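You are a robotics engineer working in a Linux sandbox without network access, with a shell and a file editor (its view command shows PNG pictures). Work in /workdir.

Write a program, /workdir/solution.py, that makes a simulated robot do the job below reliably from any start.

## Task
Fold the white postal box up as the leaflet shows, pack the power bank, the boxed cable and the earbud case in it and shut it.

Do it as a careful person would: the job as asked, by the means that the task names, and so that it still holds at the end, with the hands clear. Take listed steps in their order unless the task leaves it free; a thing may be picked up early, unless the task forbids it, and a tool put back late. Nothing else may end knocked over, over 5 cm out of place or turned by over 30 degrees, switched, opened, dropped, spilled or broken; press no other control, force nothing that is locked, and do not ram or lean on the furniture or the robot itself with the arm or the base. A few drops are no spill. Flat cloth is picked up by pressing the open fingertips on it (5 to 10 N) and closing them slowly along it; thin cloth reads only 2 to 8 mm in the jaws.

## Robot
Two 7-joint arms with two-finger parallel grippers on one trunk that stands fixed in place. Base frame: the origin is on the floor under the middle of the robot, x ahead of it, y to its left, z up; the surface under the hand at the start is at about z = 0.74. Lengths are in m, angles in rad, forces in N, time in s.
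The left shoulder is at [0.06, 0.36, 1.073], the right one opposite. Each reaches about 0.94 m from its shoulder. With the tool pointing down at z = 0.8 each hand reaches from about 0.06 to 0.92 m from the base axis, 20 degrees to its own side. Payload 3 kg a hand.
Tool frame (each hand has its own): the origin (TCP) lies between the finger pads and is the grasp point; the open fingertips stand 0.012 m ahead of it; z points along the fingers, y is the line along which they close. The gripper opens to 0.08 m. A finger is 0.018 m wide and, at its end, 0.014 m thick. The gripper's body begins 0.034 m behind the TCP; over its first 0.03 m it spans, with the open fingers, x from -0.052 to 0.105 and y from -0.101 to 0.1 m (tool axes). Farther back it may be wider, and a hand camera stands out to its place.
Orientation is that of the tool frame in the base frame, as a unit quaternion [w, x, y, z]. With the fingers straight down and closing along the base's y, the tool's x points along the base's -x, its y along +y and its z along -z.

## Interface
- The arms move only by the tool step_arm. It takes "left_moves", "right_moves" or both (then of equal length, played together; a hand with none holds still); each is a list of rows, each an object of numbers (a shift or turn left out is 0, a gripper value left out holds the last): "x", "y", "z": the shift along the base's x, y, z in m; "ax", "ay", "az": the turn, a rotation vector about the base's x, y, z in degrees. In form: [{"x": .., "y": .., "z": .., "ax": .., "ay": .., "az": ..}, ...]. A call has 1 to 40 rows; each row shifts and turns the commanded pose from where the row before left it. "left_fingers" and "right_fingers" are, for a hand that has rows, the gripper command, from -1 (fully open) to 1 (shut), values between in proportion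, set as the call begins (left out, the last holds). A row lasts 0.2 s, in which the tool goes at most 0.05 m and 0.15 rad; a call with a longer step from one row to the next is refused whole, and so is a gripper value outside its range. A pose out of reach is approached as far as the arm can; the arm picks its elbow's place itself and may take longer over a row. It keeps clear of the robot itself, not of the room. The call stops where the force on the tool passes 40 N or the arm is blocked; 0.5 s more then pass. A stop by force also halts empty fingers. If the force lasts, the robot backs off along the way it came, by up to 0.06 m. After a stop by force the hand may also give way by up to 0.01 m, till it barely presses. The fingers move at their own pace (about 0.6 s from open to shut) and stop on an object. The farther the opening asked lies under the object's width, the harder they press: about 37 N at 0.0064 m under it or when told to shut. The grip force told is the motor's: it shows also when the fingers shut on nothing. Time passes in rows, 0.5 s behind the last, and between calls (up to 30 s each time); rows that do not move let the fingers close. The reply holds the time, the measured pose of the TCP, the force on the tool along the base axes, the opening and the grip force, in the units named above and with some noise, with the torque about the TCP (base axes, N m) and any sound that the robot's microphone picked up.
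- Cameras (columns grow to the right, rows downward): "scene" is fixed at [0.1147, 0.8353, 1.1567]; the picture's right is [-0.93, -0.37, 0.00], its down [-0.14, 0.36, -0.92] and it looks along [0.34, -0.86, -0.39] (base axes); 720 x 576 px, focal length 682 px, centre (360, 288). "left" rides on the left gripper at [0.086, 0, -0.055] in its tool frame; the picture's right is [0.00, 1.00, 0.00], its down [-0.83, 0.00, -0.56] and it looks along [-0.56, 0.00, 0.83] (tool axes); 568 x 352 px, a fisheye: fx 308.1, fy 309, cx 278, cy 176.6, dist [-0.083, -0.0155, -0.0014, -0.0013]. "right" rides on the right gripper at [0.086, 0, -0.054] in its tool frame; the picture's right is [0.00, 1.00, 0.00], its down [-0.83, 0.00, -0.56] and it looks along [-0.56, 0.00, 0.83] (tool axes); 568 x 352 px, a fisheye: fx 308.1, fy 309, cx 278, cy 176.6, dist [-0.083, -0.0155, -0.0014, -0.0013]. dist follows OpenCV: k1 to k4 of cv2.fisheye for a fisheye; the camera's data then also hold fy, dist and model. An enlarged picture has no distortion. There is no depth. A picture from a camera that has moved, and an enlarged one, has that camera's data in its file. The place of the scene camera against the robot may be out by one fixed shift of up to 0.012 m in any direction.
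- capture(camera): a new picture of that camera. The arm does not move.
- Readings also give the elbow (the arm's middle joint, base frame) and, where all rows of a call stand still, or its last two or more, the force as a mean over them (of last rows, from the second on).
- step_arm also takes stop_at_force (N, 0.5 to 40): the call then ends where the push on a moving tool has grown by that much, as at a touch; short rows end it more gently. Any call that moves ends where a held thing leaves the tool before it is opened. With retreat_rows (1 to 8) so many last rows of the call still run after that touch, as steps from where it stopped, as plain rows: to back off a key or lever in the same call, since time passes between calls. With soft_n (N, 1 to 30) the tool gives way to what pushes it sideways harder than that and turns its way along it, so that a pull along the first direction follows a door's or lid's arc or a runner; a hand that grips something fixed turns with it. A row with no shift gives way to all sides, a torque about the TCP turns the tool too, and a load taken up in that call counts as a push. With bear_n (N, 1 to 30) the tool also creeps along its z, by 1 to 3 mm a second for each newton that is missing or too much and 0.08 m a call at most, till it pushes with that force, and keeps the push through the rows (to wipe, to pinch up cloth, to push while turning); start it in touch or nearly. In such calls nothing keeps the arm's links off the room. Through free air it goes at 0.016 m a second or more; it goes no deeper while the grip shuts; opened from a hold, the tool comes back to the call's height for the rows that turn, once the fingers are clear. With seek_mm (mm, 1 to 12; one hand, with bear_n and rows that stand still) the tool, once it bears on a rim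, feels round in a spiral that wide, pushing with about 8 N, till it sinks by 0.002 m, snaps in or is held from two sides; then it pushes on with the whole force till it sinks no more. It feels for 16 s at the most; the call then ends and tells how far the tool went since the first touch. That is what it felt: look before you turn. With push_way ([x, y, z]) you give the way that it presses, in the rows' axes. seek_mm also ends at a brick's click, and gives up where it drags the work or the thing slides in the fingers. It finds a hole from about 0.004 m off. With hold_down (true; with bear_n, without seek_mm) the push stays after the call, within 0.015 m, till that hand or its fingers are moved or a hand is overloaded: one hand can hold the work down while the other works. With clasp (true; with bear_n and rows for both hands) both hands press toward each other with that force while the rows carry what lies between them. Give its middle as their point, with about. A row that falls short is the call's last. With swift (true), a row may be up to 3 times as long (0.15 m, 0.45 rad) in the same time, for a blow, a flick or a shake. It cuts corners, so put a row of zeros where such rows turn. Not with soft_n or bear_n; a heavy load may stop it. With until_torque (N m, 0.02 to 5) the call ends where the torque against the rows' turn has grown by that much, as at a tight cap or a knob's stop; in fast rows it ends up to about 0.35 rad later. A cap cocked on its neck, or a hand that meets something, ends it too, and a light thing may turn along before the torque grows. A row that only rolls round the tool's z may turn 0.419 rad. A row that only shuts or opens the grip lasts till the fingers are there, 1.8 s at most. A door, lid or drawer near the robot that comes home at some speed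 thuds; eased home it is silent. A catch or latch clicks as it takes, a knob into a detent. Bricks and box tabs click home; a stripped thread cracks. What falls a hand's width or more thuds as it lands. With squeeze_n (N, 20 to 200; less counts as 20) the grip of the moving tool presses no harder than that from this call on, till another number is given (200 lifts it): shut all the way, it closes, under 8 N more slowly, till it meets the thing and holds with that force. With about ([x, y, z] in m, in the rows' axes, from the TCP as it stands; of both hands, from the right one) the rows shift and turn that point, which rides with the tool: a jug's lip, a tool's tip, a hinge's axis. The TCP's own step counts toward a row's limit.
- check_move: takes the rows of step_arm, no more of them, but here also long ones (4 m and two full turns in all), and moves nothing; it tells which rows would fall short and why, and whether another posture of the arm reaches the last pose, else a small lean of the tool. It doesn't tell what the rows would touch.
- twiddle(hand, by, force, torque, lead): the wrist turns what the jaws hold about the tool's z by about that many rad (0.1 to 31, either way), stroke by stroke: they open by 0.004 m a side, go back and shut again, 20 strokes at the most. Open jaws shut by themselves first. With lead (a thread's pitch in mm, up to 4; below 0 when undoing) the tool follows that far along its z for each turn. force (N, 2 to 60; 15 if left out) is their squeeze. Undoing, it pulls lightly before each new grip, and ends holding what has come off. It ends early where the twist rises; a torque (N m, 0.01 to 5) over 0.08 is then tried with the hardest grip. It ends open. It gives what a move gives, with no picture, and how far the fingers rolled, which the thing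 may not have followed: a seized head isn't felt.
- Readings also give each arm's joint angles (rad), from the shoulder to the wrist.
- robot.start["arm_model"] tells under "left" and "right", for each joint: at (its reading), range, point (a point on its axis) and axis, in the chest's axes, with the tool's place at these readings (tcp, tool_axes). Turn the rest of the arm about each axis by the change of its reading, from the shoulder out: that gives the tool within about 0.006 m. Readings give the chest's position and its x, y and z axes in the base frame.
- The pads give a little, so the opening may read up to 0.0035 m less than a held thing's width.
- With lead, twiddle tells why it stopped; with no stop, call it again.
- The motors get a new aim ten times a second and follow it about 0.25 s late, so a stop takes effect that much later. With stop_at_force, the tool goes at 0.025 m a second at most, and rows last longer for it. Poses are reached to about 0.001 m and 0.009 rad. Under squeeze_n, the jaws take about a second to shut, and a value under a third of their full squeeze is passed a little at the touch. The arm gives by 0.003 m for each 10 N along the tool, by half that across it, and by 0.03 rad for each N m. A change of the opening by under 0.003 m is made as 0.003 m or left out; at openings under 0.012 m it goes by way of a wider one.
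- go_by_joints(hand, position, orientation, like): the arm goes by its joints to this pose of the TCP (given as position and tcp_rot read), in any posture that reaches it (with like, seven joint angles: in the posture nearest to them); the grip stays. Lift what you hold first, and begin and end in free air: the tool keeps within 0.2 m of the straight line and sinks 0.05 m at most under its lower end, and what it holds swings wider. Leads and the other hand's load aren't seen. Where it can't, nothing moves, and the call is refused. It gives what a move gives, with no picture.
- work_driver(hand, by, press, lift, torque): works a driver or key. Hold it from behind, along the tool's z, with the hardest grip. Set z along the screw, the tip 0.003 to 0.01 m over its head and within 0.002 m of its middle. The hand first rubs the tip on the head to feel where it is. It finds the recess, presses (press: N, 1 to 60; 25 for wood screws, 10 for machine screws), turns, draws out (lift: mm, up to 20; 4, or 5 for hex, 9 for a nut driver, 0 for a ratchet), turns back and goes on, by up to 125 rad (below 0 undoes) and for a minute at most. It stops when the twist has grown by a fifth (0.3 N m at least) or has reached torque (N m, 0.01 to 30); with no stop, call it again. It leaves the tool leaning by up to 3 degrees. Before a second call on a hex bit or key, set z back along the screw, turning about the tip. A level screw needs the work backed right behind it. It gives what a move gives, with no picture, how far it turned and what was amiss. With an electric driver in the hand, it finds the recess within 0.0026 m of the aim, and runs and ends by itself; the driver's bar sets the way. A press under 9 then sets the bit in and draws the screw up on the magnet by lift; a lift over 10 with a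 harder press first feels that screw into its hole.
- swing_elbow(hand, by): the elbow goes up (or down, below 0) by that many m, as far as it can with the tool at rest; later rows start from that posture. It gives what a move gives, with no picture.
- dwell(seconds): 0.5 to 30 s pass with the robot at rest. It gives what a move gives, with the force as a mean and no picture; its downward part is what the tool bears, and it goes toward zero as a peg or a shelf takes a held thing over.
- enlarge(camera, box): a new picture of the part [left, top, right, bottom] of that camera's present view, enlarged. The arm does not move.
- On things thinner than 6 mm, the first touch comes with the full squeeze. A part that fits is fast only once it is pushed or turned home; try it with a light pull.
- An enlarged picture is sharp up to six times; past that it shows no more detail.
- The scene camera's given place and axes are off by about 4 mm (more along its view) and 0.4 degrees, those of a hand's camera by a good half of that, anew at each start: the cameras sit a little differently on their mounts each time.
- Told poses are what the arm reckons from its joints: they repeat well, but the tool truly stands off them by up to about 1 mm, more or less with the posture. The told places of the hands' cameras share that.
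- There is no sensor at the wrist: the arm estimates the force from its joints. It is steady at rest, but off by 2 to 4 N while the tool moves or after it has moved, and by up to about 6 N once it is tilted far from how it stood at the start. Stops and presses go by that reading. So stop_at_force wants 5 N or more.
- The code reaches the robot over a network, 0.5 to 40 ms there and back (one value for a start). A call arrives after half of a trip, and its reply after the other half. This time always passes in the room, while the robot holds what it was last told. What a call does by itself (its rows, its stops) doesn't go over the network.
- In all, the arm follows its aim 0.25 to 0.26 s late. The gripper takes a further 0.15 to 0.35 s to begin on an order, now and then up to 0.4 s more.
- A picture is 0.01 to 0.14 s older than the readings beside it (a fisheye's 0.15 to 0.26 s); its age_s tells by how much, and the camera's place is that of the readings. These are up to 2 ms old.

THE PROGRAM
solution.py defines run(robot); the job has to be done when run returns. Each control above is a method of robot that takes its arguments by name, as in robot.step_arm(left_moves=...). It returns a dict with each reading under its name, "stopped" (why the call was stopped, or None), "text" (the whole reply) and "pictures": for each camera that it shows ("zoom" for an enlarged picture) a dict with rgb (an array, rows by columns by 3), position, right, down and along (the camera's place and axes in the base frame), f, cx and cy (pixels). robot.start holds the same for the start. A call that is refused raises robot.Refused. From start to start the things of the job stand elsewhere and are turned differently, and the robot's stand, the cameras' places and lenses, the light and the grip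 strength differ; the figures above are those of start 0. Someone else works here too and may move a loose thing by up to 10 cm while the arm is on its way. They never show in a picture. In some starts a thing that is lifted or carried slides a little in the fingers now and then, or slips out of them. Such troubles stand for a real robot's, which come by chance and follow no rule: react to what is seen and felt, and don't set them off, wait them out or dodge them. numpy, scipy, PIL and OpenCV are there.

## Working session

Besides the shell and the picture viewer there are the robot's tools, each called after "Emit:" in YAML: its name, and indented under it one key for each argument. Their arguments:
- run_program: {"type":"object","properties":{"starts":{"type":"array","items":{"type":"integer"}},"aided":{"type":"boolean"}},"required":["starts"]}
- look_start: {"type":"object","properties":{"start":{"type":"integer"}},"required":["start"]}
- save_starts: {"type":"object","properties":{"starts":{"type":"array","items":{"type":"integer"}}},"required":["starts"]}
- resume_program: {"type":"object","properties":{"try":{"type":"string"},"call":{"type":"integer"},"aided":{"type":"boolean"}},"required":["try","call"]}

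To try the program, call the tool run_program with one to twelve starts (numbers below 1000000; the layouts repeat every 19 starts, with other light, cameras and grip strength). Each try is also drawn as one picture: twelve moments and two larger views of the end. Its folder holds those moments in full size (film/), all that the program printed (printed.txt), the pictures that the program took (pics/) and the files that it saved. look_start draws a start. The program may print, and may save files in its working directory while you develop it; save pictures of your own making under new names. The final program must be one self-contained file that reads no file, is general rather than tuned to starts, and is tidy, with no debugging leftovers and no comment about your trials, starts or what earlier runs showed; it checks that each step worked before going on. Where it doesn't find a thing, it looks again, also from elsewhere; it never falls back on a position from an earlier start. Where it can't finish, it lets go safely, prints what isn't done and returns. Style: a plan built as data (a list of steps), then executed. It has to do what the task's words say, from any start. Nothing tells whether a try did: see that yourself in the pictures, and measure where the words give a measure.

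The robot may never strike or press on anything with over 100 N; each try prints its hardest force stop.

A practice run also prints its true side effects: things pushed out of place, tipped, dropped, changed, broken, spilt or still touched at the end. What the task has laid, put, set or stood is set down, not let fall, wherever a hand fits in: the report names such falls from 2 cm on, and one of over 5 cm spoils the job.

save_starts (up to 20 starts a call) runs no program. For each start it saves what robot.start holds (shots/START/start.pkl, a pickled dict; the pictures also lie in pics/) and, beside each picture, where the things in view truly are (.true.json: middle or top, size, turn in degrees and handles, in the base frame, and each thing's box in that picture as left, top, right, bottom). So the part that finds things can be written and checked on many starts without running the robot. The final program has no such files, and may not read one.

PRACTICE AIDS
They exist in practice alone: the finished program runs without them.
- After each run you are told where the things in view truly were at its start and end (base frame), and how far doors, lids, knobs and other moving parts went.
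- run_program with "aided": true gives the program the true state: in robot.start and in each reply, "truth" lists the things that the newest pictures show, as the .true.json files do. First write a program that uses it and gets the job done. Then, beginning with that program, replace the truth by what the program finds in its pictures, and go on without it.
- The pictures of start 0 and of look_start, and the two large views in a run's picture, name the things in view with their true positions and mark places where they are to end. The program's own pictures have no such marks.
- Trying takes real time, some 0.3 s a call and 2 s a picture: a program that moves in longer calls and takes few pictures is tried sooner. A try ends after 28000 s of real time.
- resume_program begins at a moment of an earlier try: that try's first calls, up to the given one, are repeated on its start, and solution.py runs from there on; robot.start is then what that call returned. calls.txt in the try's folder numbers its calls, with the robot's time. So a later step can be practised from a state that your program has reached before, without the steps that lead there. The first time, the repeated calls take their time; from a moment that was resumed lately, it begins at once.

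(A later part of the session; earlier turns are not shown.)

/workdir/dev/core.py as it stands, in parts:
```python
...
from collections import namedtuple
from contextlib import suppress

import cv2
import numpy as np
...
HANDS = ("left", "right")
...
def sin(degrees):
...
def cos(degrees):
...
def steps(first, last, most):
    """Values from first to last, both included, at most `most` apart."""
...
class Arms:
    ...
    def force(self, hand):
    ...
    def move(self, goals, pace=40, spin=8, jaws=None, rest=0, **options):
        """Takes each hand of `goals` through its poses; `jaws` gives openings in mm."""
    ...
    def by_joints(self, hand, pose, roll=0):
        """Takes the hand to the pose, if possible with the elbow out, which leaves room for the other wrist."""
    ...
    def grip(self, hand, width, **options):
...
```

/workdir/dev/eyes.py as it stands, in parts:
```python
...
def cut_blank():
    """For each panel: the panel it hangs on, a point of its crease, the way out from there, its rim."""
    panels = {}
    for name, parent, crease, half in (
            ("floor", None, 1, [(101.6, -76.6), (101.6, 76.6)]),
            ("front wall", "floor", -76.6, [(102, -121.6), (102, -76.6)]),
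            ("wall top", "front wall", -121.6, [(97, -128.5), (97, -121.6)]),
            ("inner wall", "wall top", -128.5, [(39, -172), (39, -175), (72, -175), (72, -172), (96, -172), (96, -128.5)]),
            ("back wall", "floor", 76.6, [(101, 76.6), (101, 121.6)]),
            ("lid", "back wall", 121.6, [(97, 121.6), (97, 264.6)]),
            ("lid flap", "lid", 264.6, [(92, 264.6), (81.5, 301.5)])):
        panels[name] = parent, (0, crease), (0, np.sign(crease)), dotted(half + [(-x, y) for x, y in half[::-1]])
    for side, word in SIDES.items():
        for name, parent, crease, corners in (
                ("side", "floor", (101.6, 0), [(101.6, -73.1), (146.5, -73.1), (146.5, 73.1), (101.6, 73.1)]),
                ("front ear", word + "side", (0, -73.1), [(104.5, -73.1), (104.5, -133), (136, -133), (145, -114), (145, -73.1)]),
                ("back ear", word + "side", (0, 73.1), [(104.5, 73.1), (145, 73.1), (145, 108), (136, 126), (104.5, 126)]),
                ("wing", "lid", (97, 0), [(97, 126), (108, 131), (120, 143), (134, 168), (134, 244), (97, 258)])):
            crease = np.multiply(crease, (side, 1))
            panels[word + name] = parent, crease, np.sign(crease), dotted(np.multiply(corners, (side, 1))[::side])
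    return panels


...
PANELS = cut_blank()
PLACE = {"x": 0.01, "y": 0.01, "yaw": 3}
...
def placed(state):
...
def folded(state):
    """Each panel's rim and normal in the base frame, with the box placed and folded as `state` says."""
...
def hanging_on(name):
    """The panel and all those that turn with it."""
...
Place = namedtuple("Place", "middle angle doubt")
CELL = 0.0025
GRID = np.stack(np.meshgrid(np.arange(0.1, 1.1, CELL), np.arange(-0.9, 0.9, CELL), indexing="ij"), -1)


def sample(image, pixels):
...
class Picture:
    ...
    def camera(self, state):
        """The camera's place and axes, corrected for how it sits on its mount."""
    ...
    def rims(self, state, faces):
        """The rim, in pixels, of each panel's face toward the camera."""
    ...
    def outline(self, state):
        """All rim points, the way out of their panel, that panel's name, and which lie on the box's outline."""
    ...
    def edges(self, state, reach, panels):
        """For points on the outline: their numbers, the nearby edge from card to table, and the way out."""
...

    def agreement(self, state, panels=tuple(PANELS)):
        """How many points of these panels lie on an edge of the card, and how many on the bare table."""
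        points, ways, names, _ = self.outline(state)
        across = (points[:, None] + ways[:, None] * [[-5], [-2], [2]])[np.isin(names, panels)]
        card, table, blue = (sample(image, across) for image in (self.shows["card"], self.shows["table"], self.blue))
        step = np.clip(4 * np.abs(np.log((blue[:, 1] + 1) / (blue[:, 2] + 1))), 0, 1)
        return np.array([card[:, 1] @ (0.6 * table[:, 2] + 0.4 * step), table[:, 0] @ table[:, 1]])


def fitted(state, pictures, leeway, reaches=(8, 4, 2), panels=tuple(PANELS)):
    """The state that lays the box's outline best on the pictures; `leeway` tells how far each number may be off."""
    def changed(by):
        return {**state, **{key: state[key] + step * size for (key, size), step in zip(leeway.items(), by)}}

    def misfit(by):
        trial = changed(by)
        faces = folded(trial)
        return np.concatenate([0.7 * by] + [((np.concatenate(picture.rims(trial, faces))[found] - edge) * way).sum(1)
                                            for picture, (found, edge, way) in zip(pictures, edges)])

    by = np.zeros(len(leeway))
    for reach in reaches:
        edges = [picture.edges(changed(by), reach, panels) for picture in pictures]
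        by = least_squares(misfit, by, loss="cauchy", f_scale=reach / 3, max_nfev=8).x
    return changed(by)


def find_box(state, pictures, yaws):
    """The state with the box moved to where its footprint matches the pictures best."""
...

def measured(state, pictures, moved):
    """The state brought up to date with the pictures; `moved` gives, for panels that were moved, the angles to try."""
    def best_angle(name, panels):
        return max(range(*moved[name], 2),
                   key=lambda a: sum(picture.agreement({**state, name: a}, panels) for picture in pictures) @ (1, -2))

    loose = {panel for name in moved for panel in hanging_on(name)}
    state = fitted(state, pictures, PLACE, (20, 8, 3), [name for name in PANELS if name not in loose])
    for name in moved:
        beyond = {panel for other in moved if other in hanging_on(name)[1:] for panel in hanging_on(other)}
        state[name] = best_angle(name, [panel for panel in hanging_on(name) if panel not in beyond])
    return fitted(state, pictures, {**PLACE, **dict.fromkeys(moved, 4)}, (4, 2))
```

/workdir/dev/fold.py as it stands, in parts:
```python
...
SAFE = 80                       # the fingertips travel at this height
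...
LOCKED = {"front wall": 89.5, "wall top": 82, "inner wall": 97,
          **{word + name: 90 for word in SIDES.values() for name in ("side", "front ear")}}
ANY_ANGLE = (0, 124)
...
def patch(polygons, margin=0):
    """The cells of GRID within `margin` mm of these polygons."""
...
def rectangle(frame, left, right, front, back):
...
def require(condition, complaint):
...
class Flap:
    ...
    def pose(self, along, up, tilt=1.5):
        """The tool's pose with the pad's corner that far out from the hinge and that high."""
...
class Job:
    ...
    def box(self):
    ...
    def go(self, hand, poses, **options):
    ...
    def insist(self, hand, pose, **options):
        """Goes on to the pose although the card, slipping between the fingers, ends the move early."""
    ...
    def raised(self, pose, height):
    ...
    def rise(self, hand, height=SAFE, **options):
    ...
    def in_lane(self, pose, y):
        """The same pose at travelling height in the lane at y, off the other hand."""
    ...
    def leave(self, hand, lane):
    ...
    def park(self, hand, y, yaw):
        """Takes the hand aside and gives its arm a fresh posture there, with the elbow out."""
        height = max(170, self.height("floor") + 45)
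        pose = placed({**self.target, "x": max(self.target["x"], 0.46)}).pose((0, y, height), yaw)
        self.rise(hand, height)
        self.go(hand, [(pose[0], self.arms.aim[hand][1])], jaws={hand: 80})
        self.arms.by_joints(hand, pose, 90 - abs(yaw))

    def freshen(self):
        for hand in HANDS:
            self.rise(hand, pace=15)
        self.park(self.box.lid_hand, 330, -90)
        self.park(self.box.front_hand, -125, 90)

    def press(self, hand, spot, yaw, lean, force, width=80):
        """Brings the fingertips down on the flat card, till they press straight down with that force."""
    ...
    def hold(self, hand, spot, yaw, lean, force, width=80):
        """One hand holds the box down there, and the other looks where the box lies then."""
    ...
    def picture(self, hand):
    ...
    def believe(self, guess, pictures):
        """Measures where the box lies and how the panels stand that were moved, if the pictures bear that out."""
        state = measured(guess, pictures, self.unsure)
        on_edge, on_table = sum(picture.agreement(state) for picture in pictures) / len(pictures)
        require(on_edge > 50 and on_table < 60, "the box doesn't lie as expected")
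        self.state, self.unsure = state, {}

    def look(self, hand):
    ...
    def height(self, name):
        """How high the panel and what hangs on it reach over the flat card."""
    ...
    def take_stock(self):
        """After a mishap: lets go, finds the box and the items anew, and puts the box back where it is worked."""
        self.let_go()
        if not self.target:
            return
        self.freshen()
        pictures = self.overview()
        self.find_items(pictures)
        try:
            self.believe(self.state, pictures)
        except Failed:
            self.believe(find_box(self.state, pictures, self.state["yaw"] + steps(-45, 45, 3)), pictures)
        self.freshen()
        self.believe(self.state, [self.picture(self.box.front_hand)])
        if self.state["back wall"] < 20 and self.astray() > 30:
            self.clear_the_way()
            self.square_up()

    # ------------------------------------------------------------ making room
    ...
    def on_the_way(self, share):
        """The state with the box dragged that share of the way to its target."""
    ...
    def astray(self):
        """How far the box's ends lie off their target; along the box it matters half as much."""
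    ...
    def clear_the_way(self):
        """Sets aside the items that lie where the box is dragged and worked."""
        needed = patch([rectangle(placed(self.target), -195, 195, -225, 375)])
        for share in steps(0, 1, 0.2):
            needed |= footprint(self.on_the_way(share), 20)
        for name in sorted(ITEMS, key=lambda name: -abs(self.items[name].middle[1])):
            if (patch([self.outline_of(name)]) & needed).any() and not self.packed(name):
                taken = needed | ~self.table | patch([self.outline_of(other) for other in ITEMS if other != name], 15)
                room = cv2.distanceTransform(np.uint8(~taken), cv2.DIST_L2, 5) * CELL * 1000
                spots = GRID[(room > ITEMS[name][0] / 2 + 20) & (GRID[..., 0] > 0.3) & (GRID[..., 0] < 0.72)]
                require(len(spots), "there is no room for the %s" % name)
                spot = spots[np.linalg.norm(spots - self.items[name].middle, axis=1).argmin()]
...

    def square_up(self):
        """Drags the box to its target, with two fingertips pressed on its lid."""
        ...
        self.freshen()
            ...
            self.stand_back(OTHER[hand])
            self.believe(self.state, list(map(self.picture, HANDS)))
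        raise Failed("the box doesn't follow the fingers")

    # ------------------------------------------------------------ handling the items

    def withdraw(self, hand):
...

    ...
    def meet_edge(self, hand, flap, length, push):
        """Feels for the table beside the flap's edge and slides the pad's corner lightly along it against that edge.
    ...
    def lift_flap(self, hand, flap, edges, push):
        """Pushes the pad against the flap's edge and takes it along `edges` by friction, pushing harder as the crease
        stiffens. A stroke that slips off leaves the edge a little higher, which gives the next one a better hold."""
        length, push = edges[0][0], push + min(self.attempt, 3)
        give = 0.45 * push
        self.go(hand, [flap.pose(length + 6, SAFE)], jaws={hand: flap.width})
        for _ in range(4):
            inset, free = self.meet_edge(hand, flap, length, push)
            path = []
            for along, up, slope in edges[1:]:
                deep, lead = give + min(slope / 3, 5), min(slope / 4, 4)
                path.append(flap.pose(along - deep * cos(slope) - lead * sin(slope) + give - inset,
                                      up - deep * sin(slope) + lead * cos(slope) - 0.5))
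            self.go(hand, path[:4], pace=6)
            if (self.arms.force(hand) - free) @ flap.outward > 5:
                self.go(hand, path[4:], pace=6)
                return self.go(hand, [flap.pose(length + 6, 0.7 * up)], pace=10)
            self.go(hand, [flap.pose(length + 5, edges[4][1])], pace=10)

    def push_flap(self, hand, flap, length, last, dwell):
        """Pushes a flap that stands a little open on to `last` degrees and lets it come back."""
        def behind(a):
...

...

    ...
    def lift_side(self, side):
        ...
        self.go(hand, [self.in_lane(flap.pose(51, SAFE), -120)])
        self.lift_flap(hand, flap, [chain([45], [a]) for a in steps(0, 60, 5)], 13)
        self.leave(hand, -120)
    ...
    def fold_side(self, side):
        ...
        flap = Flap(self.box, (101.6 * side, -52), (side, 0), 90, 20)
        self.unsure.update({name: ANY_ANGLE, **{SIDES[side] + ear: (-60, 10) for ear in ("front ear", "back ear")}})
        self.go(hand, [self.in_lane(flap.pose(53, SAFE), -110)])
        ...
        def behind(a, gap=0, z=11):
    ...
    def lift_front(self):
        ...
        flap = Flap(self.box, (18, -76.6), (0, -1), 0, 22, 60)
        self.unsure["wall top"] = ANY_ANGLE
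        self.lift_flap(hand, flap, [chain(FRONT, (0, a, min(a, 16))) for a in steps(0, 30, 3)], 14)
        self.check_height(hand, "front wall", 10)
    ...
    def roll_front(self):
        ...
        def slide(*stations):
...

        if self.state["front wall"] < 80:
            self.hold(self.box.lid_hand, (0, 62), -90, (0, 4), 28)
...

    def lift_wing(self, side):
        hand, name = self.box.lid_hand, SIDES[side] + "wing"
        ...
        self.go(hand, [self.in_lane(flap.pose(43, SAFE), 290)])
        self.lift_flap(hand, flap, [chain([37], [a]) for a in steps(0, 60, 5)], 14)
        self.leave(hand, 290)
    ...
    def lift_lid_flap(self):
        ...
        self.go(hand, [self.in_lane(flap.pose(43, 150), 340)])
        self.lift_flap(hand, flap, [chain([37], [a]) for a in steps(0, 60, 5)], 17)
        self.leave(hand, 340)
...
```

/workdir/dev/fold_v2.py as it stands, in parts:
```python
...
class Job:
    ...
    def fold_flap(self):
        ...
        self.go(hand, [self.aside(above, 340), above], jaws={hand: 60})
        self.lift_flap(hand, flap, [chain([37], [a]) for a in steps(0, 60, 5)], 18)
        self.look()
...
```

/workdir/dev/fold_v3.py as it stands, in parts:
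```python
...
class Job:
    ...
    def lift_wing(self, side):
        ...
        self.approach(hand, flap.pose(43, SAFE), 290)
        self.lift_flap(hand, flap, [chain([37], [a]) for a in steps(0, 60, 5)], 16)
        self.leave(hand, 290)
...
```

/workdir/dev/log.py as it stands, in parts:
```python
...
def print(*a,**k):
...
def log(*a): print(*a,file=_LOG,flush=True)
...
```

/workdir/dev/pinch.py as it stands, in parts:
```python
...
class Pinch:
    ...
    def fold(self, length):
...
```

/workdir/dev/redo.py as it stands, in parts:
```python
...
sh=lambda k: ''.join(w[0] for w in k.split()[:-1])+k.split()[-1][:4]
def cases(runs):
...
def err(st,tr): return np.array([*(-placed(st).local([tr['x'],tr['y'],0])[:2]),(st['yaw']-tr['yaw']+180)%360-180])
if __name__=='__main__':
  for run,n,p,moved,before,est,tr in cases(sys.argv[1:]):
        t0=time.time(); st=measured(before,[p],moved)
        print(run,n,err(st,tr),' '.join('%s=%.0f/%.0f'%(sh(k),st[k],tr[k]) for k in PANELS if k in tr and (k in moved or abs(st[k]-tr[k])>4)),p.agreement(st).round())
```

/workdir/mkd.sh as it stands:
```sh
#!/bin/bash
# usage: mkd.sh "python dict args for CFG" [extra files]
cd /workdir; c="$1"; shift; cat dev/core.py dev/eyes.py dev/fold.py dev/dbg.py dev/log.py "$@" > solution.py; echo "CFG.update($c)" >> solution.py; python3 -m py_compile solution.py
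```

```bash
cd /workdir && python3 dev/redo.py 073 077 078 085 087_start1 087_start14 > /tmp/before.txt 2>&1; python3 - <<'P'
e=open('dev/eyes.py').read()
old=e[e.index("    def agreement("):e.index("def fitted(")]
new='''    def shaded(self, state):
        """Where the picture shows the outside of a wall, which is lit by the table and takes its tint."""
        faces, place, mask = folded(state), self.camera(state)[0], np.zeros(self.blue.shape, np.float32)
        for pixels, (rim, normal) in zip(self.rims(state, faces), faces.values()):
            if normal @ (place - rim[0]) < 0 and normal[2] > -0.5:
                cv2.fillPoly(mask, [np.int32(8 * pixels)], 1, shift=3)
        return mask

    def agreement(self, state, panels=tuple(PANELS)):
        """How many points of these panels lie on an edge of the card, and how many on the bare table."""
        points, ways, names, _ = self.outline(state)
        across = (points[:, None] + ways[:, None] * [[-5], [-2], [2]])[np.isin(names, panels)]
        card, table, blue, shaded = (sample(image, across) for image in (self.shows["card"], self.shows["table"], self.blue, self.shaded(state)))
        step = np.clip(4 * np.abs(np.log((blue[:, 1] + 1) / (blue[:, 2] + 1))), 0, 1)
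        return np.array([card[:, 1] @ (0.6 * table[:, 2] + 0.4 * step), (table[:, 0] * table[:, 1]) @ (1 - shaded[:, 0])])


'''
e=e.replace(old,new)
open('dev/eyes.py','w').write(e)
P
python3 dev/redo.py 073 077 078 085 087_start1 087_start14 > /tmp/after.txt 2>&1; wc -l /tmp/after.txt; paste -d'\n' /tmp/before.txt /tmp/after.txt | sed 's/[fn]bear=-60\/-3[0-9]//g; s/  */ /g' | awk 'NR%2{a=$0;next} {if(a!=$0){print a; print "   ->" substr($0,index($0,"["))}}' | cut -c1-130 | head -90
```

```text
96 /tmp/after.txt
073 158 [ 0.8 1.2 -0.1] [379. 13.]
   ->[ 0.8 1.2 -0.1] [379. 8.]
073 166 [1.5 1.2 0. ] [358. 18.]
   ->[1.5 1.2 0. ] [358. 10.]
073 174 [ 0.7 1.8 -0.2] nside=94/88 [329. 13.]
   ->[ 0.7 1.8 -0.2] nside=94/88 [329. 8.]
077 281 [ 0.3 2.8 -0.2] fbear=-25/-30 [434. 20.]
   ->[ 0.3 2.8 -0.2] fbear=-25/-30 [434. 19.]
077 289 [ 0.8 2.3 -0.1] fbear=92/90 [442. 4.]
   ->[ 0.8 2.3 -0.1] fbear=92/90 [442. 3.]
077 452 [-0.8 -4.1 0.3] lflap=150/63 nwing=112/94 [240. 2.]
   ->[-0.8 -4.6 0.3] lflap=68/63 nwing=112/94 [229. 2.]
077 532 [ 0.7 -3.9 0. ] lflap=143/63 [350. 7.]
   ->[ 0.7 -3.9 0. ] lflap=143/63 [350. 6.]
077 557 [ 1.3 1.8 -0.3] bwall=-0/42 lid=0/31 lflap=143/51 [ 1. 1001.]
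   ->[ 1.3 1.8 -0.3] bwall=-0/42 lid=0/31 lflap=143/51 [ 1. 604.]
087_start1 196 [-0.4 -0.6 -0.3] [292. 18.]
   ->[-0.4 -0.6 -0.3] [292. 6.]
087_start1 204 [-0.2 -0.3 -0.4] ffear=88/90 [269. 18.]
   ->[-0.2 -0.3 -0.4] ffear=88/90 [269. 8.]
087_start1 212 [ 1.2 -0.4 -0.4] nside=93/89 nfear=90/92 [254. 16.]
   ->[ 1.2 -0.4 -0.4] nside=93/89 nfear=90/92 [254. 8.]
087_start1 235 [-0.9 -0.9 -0. ] wtop=7/1 nside=93/89 [181. 5.]
   ->[-0.9 -0.9 -0. ] wtop=7/1 nside=93/89 [181. 4.]
087_start1 251 [ 1.1 -1.5 -0. ] wtop=7/1 nside=93/89 [358. 28.]
   ->[ 1.1 -1.5 -0. ] wtop=7/1 nside=93/89 [358. 8.]
087_start1 257 [ 0.6 -1.4 -0.3] wtop=7/1 nside=93/89 [358. 13.]
   ->[ 0.6 -1.4 -0.3] wtop=7/1 nside=93/89 [358. 5.]
087_start1 297 [ 1.5 1.5 -0.5] wtop=21/5 iwall=0/16 nside=93/89 [210. 2.]
   ->[ 1.5 1.5 -0.5] wtop=21/5 iwall=0/16 nside=93/89 [210. 1.]
087_start1 317 [ 3.3 -0.5 0.7] fwall=20/35 wtop=51/4 iwall=124/16 nside=93/89 [321. 23.]
   ->[ 3.3 -0.4 0.7] fwall=2/35 wtop=50/4 iwall=66/16 nside=93/89 [300. 4.]
087_start1 323 [ 1.6 -4.9 0.8] fwall=24/35 wtop=85/4 iwall=97/16 nside=93/89 [354. 18.]
   ->[ 1.6 -4.9 0.8] fwall=24/35 wtop=85/4 iwall=97/16 nside=93/89 [354. 3.]
087_start1 330 [ 3.3 -4.4 -0.1] fwall=24/35 wtop=85/4 iwall=97/16 nside=93/89 [171. 9.]
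   ->[ 3.3 -4.4 -0.1] fwall=24/35 wtop=85/4 iwall=97/16 nside=93/89 [171. 1.]
087_start1 350 [2.6 0.9 0.7] fwall=17/34 wtop=51/4 iwall=99/16 [310. 25.]
   ->[2.7 0.8 0.7] fwall=-1/34 wtop=51/4 iwall=68/16 [334. 2.]
087_start1 356 [ 3.1 -4.3 0.3] fwall=25/34 wtop=78/4 iwall=103/16 nside=93/89 [345. 19.]
   ->[ 3.1 -4.3 0.3] fwall=25/34 wtop=78/4 iwall=103/16 nside=93/89 [345. 5.]
087_start1 363 [ 3. -4.8 -0.1] fwall=25/34 wtop=78/4 iwall=103/16 nside=93/89 [175. 11.]
   ->[ 3. -4.8 -0.1] fwall=25/34 wtop=78/4 iwall=103/16 nside=93/89 [175. 1.]
087_start1 383 [1.2 1.4 0.6] fwall=23/34 wtop=75/4 iwall=107/16 nside=93/89 [307. 24.]
   ->[1.4 1.4 0.6] fwall=101/34 wtop=9/4 iwall=78/16 nside=93/89 [308. 3.]
087_start1 389 [-3.5 -4.1 -1.3] fwall=26/34 wtop=74/4 iwall=107/16 nside=93/89 [331. 16.]
   ->[-3.5 -4.1 -1.3] fwall=26/34 wtop=74/4 iwall=107/16 nside=93/89 [331. 4.]
087_start1 398 [ 2.9 -7.2 0.3] fwall=26/34 wtop=74/4 iwall=107/16 nside=93/89 [159. 17.]
   ->[ 2.9 -7.2 0.3] fwall=26/34 wtop=74/4 iwall=107/16 nside=93/89 [159. 0.]
087_start1 418 [ 0.2 0.3 -0.6] [330. 253.]
   ->[ 0.2 0.3 -0.6] [330. 2.]
087_start1 433 [3.8 9.3 0.8] [312. 29.]
   ->[3.8 9.3 0.8] [312. 13.]
087_start1 433 [3.8 9.4 0.7] [312. 29.]
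   ->[3.8 9.4 0.7] [312. 13.]
087_start14 216 [ 0. 0.8 -0.2] [298. 16.]
   ->[ 0. 0.8 -0.2] [298. 6.]
087_start14 224 [ 0.5 0.7 -0.4] fside=93/87 ffear=88/90 fbear=-60/-29 [271. 14.]
   ->[ 0.5 0.7 -0.4] fside=93/87 ffear=88/90 fbear=-60/-29 [271. 7.]
087_start14 232 [-0. 1.1 -0.4] fside=93/87 fbear=-60/-29 nside=93/89 [250. 15.]
   ->[-0. 1.1 -0.4] fside=93/87 fbear=-60/-29 nside=93/89 [250. 7.]
087_start14 257 [-0.2 0.8 -0.1] wtop=4/-0 fside=93/87 fbear=-60/-29 nside=93/89 [182. 4.]
   ->[-0.2 0.8 -0.1] wtop=4/-0 fside=93/87 fbear=-60/-29 nside=93/89 [182. 3.]
```

```bash
cd /workdir && python3 - <<'P'
e=open('dev/eyes.py').read()
old=e[e.index("def measured("):]
new='''def measured(state, pictures, moved):
    """The state brought up to date with the pictures; `moved` gives, for panels that were moved, the angles to try.
    Two panels are tried together, more of them one after the other."""
    loose = {panel for name in moved for panel in hanging_on(name)}
    state = fitted(state, pictures, PLACE, (20, 8, 3), [name for name in PANELS if name not in loose])
    groups = [list(moved)] if len(moved) == 2 else [[name] for name in moved]
    for number, names in enumerate(groups):
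        later = {panel for (name,) in groups[number + 1:] for panel in hanging_on(name)}
        panels = [panel for name in names for panel in hanging_on(name) if panel not in later]
        trials = ({**state, **dict(zip(names, angles))} for angles in product(*(range(*moved[name], 2 * len(names)) for name in names)))
        state = max(trials, key=lambda trial: sum(picture.agreement(trial, panels) for picture in pictures) @ (1, -2))
    return fitted(state, pictures, {**PLACE, **dict.fromkeys(moved, 4)}, (4, 2))
'''
e=e.replace(old,new)
open('dev/eyes.py','w').write(e)
c=open('dev/core.py').read()
c=c.replace("from contextlib import suppress\n","from contextlib import suppress\nfrom itertools import product\n")
open('dev/core.py','w').write(c)
P
cat > dev/t2.py <<'P'
src=open('/workdir/dev/redo.py').read().replace("__name__=='__main__':\n  for","False:\n  for"); exec(src)
for run,n,p,moved,before,est,tr in cases(['087_start1']):
    if n in (297,317,323,330,350,356,383,389):
        b={**before,'wall top':0,'inner wall':20}
        t0=time.time(); st=measured(b,[p],{'front wall':(10,96),'inner wall':(0,130)})
        print(run,n,err(st,tr),' '.join('%s=%.0f/%.0f'%(sh(k),st[k],tr[k]) for k in ('front wall','inner wall')),p.agreement(st).round(),'%.1fs'%(time.time()-t0))
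for run,n,p,moved,before,est,tr in cases(['079','080','081','082','083','084','085']):
    if tr.get('back wall',0)>20:
        b={**before,'lid flap':86}
        t0=time.time(); st=measured(b,[p],{'back wall':(2,96),'lid':(0,98)})
        print(run,n,p.hand,err(st,tr),' '.join('%s=%.0f/%.0f'%(sh(k),st[k],tr.get(k,-1)) for k in ('back wall','lid','lid flap')),p.agreement(st).round(),'%.1fs'%(time.time()-t0))
P
python3 dev/t2.py
```

```text
087_start1 297 [-4.  -2.7 -0.3] fwall=25/35 iwall=83/16 [184.   0.] 2.7s
087_start1 317 [ 2.9 -0.5  0.5] fwall=24/35 iwall=39/16 [353.   5.] 3.1s
087_start1 323 [ 1.4 -0.9  0.6] fwall=25/35 iwall=74/16 [364.   6.] 1.9s
087_start1 330 [  3.2 -16.2  -0.2] fwall=44/35 iwall=71/16 [140.   3.] 2.7s
087_start1 350 [2.3 1.1 0.6] fwall=16/34 iwall=51/16 [350.   4.] 2.4s
087_start1 356 [3.  0.5 0.2] fwall=24/34 iwall=98/16 [361.  21.] 2.0s
087_start1 383 [0.8 1.4 0.4] fwall=27/34 iwall=31/16 [355.   4.] 2.5s
087_start1 389 [2.3 2.  0.3] fwall=23/34 iwall=73/16 [366.   6.] 2.7s
083 585 left [1.  1.5 0. ] bwall=101/69 lid=76/60 lflap=86/0 [418.   2.] 2.4s
084 585 left [ 1.5  2.2 -0.3] bwall=87/87 lid=90/90 lflap=86/88 [443.   1.] 2.3s
085 585 left [ 1.3  1.1 -0.3] bwall=87/87 lid=92/93 lflap=86/87 [442.   2.] 2.4s
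```

```bash
cd /workdir && cp dev/eyes.py dev/eyes_v4.py && python3 - <<'P'
e=open('dev/eyes.py').read()
old=e[e.index("    def shaded("):e.index("def fitted(")]
new='''    def agreement(self, state, panels=tuple(PANELS)):
        """How many points of these panels' rims lie on an edge of the card, and how many pixels of their faces on card
        and on bare table. The outside of a wall is lit by the table and takes its tint, so that doesn't count against it."""
        faces, place = folded(state), self.camera(state)[0]
        cover, shaded = np.zeros((2, *self.blue.shape), np.uint8)
        for pixels, (name, (rim, normal)) in zip(self.rims(state, faces), faces.items()):
            if name in panels:
                outside = normal @ (place - rim[0]) < 0 and normal[2] > -0.5
                cv2.fillPoly(shaded if outside else cover, [np.int32(8 * pixels)], 1, shift=3)
        points, ways, names, _ = self.outline(state)
        across = (points[:, None] + ways[:, None] * [[-2], [2]])[np.isin(names, panels)]
        card, table, blue = (sample(image, across) for image in (self.shows["card"], self.shows["table"], self.blue))
        step = np.clip(4 * np.abs(np.log((blue[:, 0] + 1) / (blue[:, 1] + 1))), 0, 1)
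        return np.array([card[:, 0] @ (0.6 * table[:, 1] + 0.4 * step),
                         self.shows["card"][cover + shaded > 0].sum(), self.shows["table"][cover > shaded].sum()])


'''
e=e.replace(old,new)
e=e.replace('''        panels = [panel for name in names for panel in hanging_on(name) if panel not in later]
''','''        panels = [panel for panel in PANELS if panel not in later]
''').replace("@ (1, -2))","@ WEIGHTS)")
e=e.replace('CELL = 0.0025\n','CELL = 0.0025\nWEIGHTS = (1, 0.03, -0.06)\n')
open('dev/eyes.py','w').write(e)
P
python3 dev/t2.py;  python3 dev/redo.py 073 077 078 085 087_start1 087_start14 > /tmp/after.txt 2>&1; cat /tmp/after.txt | sed 's/[fn]bear=-60\/-[23][0-9]//g; s/  */ /g; s/087_start//' | grep -v "wtop=[578]" | awk '/=/' | cut -c1-120
```

```text
087_start1 297 [-4.  -2.7 -0.3] fwall=25/35 iwall=83/16 [  184. 37115.   167.] 2.9s
087_start1 317 [ 2.9 -0.5  0.5] fwall=24/35 iwall=39/16 [  353. 21354.    64.] 2.9s
087_start1 323 [ 1.4 -1.   0.6] fwall=25/35 iwall=102/16 [  363. 45451.   944.] 2.9s
087_start1 330 [  3.2 -16.2  -0.2] fwall=44/35 iwall=71/16 [  140. 33827.   202.] 2.5s
087_start1 350 [2.3 1.1 0.6] fwall=16/34 iwall=51/16 [  350. 18214.    43.] 2.4s
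087_start1 356 [3.  0.5 0.2] fwall=24/34 iwall=98/16 [  361. 45186.   944.] 2.9s
087_start1 383 [0.8 1.4 0.4] fwall=26/34 iwall=32/16 [  354. 24788.    57.] 2.6s
087_start1 389 [2.3 2.1 0.2] fwall=23/34 iwall=44/16 [  377. 44778.   159.] 2.3s
083 585 left [1.3 1.6 0. ] bwall=50/69 lid=83/60 lflap=86/0 [  356. 31323.  2563.] 2.5s
084 585 left [ 1.5  2.2 -0.3] bwall=87/87 lid=90/90 lflap=86/88 [  443. 34303.   110.] 2.5s
085 585 left [ 1.3  1.1 -0.3] bwall=87/87 lid=92/93 lflap=86/87 [  442. 33265.   153.] 2.5s
073 102 [ 0.9 1.7 -0.1] fside=13/12 [ 261. 64898. 59.]
073 119 [ 0.6 1.1 -0.2] nside=20/24 [ 262. 65358. 114.]
073 139 [ 1.3 1.2 -0. ] fside=91/92 ffear=0/-30 fbear=0/-30 [ 254. 61766. 518.]
073 150 [1.6 2.1 0. ] nside=92/94 nfear=0/-37 nbear=0/-37 [ 278. 57694. 654.]
073 174 [ 0.7 1.8 -0.2] nside=94/88 [ 329. 56117. 72.]
077 281 [ 0.3 2.8 -0.2] fbear=-25/-30 [ 434. 38217. 70.]
077 289 [ 0.8 2.3 -0.1] fbear=92/90 [ 442. 38997. 61.]
077 328 [-0.2 1. -0.1] fwing=26/27 [ 119. 28224. 30.]
077 339 [ 0.6 1.2 -0.1] fwing=93/94 [ 120. 26436. 44.]
077 355 [-0.2 1. 0.1] nwing=25/25 [ 116. 26353. 32.]
077 366 [0.7 1.1 0. ] nwing=94/94 [ 128. 25011. 124.]
077 381 [0.4 1.1 0. ] nwing=112/94 [ 241. 21993. 42.]
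077 400 [-0.9 0.7 0.3] lflap=-0/0 nwing=112/94 [ 244. 21671. 56.]
077 422 [-0.6 0.7 0.2] lflap=4/5 nwing=112/94 [ 247. 21369. 50.]
077 442 [-0.7 0.9 0.2] lflap=29/31 nwing=112/94 [ 242. 18589. 52.]
077 452 [-0.8 -4.6 0.3] lflap=68/63 nwing=112/94 [ 229. 13799. 61.]
077 528 [ 1.3 1.4 -0.2] lflap=143/63 nwing=112/94 [ 462. 27928. 890.]
077 532 [ 0.7 -3.9 0. ] lflap=143/63 [ 350. 28457. 415.]
077 553 [ 2. 1.8 -0.4] lid=0/31 lflap=143/51 nwing=112/93 [ 329. 28286. 813.]
077 557 [ 1.3 1.8 -0.3] bwall=-0/42 lid=0/31 lflap=143/51 [ 1. 232. 26686.]
077 577 [ 2.1 2.2 -0.2] bwall=88/69 lid=92/60 lflap=86/-1 nwing=112/93 [ 363. 22990. 900.]
078 436 [-1.1 1.2 0.2] lflap=-1/0 [ 245. 21270. 84.]
078 466 [0.1 0.4 0.2] lflap=7/9 [ 249. 20853. 87.]
078 485 [ 1.8 1. -0.1] lflap=32/32 [ 258. 18379. 68.]
078 496 [0. 1.3 0. ] lflap=59/59 [ 355. 51536. 236.]
078 585 [ 1.2 2.2 -0.1] bwall=88/69 lid=92/60 lflap=86/-0 [ 354. 22233. 980.]
1 93 [-0.2 -0.3 -0.3] fside=5/5 [ 199. 60011. 161.]
1 139 [ 0.3 0. -0.3] fside=40/29 [ 188. 60055. 56.]
1 157 [-0.2 -0.4 -0.3] fside=39/29 nside=20/19 [ 184. 60579. 143.]
1 166 [-0.2 -0.4 -0.2] fside=39/29 [ 181. 59196. 182.]
1 177 [ 0.1 -0.2 -0.3] fside=91/92 ffear=-30/-31 [ 192. 56135. 208.]
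1 188 [-1. -0.6 -0.1] nside=93/94 nfear=-35/-37 [ 201. 52663. 567.]
1 204 [-0.2 -0.3 -0.4] ffear=90/90 [ 269. 56832. 561.]
1 212 [ 1.2 -0.4 -0.4] nside=93/89 nfear=90/92 [ 254. 55435. 349.]
1 220 [ 0.9 -0.4 -0.2] nside=93/89 [ 179. 48974. 267.]
1 280 [-1.1 -1.3 -0.1] wtop=21/4 iwall=0/15 nside=93/89 [ 169. 47577. 258.]
1 288 [-3. 2.2 0.1] fwall=32/35 wtop=21/5 iwall=0/16 nside=93/89 [ 182. 35015. 86.]
1 297 [ 1.5 1.5 -0.5] wtop=21/5 iwall=0/16 nside=93/89 [ 210. 37324. 127.]
1 317 [ 2.8 -0.4 0.5] fwall=24/35 wtop=1/4 iwall=37/16 nside=93/89 [ 354. 21361. 66.]
1 350 [2.3 1. 0.6] fwall=15/34 wtop=-6/4 iwall=58/16 [ 356. 18206. 44.]
1 383 [0.9 1.4 0.4] fwall=25/34 wtop=0/4 iwall=33/16 nside=93/89 [ 353. 24780. 60.]
14 114 [ 0. 1.2 -0.2] fside=18/24 [ 195. 58370. 99.]
14 132 [-0.3 1.1 -0. ] fside=18/24 nside=10/11 [ 192. 58015. 103.]
14 154 [-0.1 1.1 -0.3] fside=18/24 [ 342. 71401. 109.]
14 161 [ 0.1 0.5 -0.2] fside=18/24 [ 199. 58693. 109.]
14 177 [-0.4 0.7 0. ] fside=18/24 nside=38/31 [ 185. 58810. 93.]
14 185 [ 0.1 0.4 -0.1] fside=18/24 nside=37/31 [ 186. 57288. 94.]
14 196 [-0.2 1.3 -0.1] fside=93/91 ffear=-27/-29 nside=37/31 [ 198. 54365. 160.]
14 207 [-0.2 1.2 -0.1] nside=93/93 nfear=-31/-34 [ 212. 51144. 327.]
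14 224 [ 0.5 0.7 -0.4] fside=93/87 ffear=92/90 [ 270. 55319. 319.]
14 232 [-0. 1.1 -0.4] fside=93/87 nside=93/89 [ 249. 54052. 163.]
14 241 [-0.6 1. -0.2] fside=93/87 nside=93/89 [ 178. 47875. 104.]
14 257 [-0.2 0.8 -0.1] wtop=4/-0 fside=93/87 nside=93/89 [ 182. 47012. 235.]
```

```bash
cd /workdir && cp dev/fold.py dev/fold_v4.py && python3 - <<'P'
f=open('dev/fold.py').read()
def rep(a,b,n=1):
    global f
    assert f.count(a)==n,(a,f.count(a))
    f=f.replace(a,b)
def between(a,b,new):
    global f
    i=f.index(a); j=f.index(b,i); f=f[:i]+new+f[j:]
rep('''        on_edge, on_table = sum(picture.agreement(state) for picture in pictures) / len(pictures)
        require(on_edge > 50 and on_table < 60, "the box doesn't lie as expected")''','''        on_edge, on_card, on_table = sum(picture.agreement(state) for picture in pictures) / len(pictures)
        require(on_edge > 50 and on_table < 0.08 * on_card, "the box doesn't lie as expected")''')
between('''        height = max(170, self.height("floor") + 45)''','''    def freshen''','''        pose = placed({**self.target, "x": max(self.target["x"], 0.46)}).pose((0, y, max(170, self.height("floor") + 45)), yaw)
        self.rise(hand)
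        self.go(hand, [(pose[0], self.arms.aim[hand][1])], jaws={hand: 80})
        self.arms.by_joints(hand, pose, 90 - abs(yaw))

''')
rep('''        self.believe(self.state, [self.picture(self.box.front_hand)])
        if self.state["back wall"] < 20 and self.astray() > 30:
            self.clear_the_way()
            self.square_up()
''','''        self.believe(self.state, list(map(self.picture, HANDS)))
        if self.state["back wall"] < 20 and self.astray() > 30:
            self.clear_the_way()
            self.drag()
''')
rep('''        needed = patch([rectangle(placed(self.target), -195, 195, -225, 375)])''','''        target = placed(self.target)
        needed = patch([rectangle(target, -195, 195, -250, 375), rectangle(target, -90, 90, -315, 0)])''')
between('''    def square_up(self):''','''    # ------------------------------------------------------------ handling the items''','''    def drag(self):
        """Drags the box to its target with fingertips pressed on it. Once walls stand in the way one hand has to do."""
        grips = {self.box.lid_hand: ((0, 205), -90, (0, 18))}
        if self.height("floor") < 30:
            grips[self.box.front_hand] = (0, -50), 90, (0, -18)
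        ways = {}
        for hand, (spot, yaw, lean) in grips.items():
            self.press(hand, spot, yaw, lean, 14, 60)
            way = [placed(self.on_the_way(share)).pose((*spot, 0), yaw, lean) for share in steps(0, 1, min(8 / self.astray(), 0.5))]
            ways[hand] = [(place + self.arms.aim[hand][0] - way[0][0], rot) for place, rot in way]
        self.arms.move(ways)
        self.arms.move({hand: [self.raised(self.arms.aim[hand], SAFE)] for hand in grips}, pace=20)
        guess = self.on_the_way(1)
        self.freshen()
        pictures = list(map(self.picture, HANDS))
        self.believe(find_box(guess, pictures, guess["yaw"] + steps(-45, 45, 3)), pictures)

    def square_up(self):
        self.freshen()
        self.look(self.box.front_hand)
        for _ in range(4):
            if self.astray() > 7:
                self.drag()
        require(self.astray() < 12, "the blank doesn't follow the fingers")

''')
between('''        """Pushes the pad against the flap's edge and takes it along''','''    def push_flap''','''        """Pushes the pad against the flap's edge and takes it along `edges` by friction, pushing harder as the crease
        stiffens. A stroke that slips off leaves the edge a little higher, which gives the next one a better hold."""
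        length = edges[0][0]
        self.go(hand, [flap.pose(length + 6, SAFE)], jaws={hand: flap.width})
        for stroke in range(4):
            inset, free = self.meet_edge(hand, flap, length, push + 2 * stroke)
            give, path = 0.45 * push, []
            for along, up, slope in edges[1:]:
                deep, lead = give + min(slope / 3, 5), min(slope / 4, 4)
                path.append(flap.pose(along - deep * cos(slope) - lead * sin(slope) + give - inset,
                                      up - deep * sin(slope) + lead * cos(slope) - 0.5))
            self.go(hand, path, pace=6)
            held = np.linalg.norm(self.arms.force(hand) - free) > 5.5
            self.go(hand, [flap.pose(length + 6, 0.7 * up)], pace=10)
            if held:
                break

''')
rep("for a in steps(0, 60, 5)], 13)","for a in steps(0, 60, 5)], 16)")
rep("for a in steps(0, 30, 3)], 14)","for a in steps(0, 30, 3)], 18)")
rep("for a in steps(0, 60, 5)], 14)","for a in steps(0, 60, 5)], 16)")
rep("for a in steps(0, 60, 5)], 17)","for a in steps(0, 60, 5)], 18)")
rep("(-60, 10) for ear","(-38, 4) for ear")
rep('''self.unsure["wall top"] = ANY_ANGLE''','''self.unsure["inner wall"] = 0, 60''')
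between('''        if self.state["front wall"] < 80:''','''    def lift_wing''','''        if self.state["wall top"]:
            return
        self.hold(self.box.lid_hand, (0, 62), -90, (0, 4), 28)
        self.unsure.update({"front wall": (10, 80), "inner wall": (0, 120)})
        self.arms.sounds, start = "", behind((30, 8, 6), 14)
        self.go(hand, [self.in_lane(self.raised(start, 150), -200), self.in_lane(start, -200)], jaws={hand: 36})
        self.go(hand, [start], pace=20)
        self.go(hand, [behind((a, 18, 14)) for a in steps(36, 85, 6)], pace=7)
        slide((-46, 66, 35, 36), (-54, 58, 35, 36), (-53, 50, 32, 33), (-50.5, 38, 28, 32))
        self.leave(self.box.lid_hand, 190)
        slide((-50, 22, 8, 29), (-49.5, 11, -10, 29))
        for width in (23, 17, 0):
            outer_tip = self.box.pose((0, -81, 15), 0, (0, 10), (0, -max(width, 13) / 2))
            self.insist(hand, outer_tip, pace=3, spin=3, jaws={hand: width})
        self.insist(hand, self.box.pose((0, -73.2, 12), 0), pace=3, spin=3)
        self.insist(hand, self.box.pose((0, -73.2, 0), 0), pace=2, squeeze_n=20)
        self.arms.grip(hand, 40, squeeze_n=200)
        require("click" in self.arms.sounds, "the tabs haven't clicked home")
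        self.state, self.unsure = {**self.state, **LOCKED}, {}
        self.look(hand)

''')
open('dev/fold.py','w').write(f)
P
./mkd.sh "last=99"
```

```text
(no output)
```

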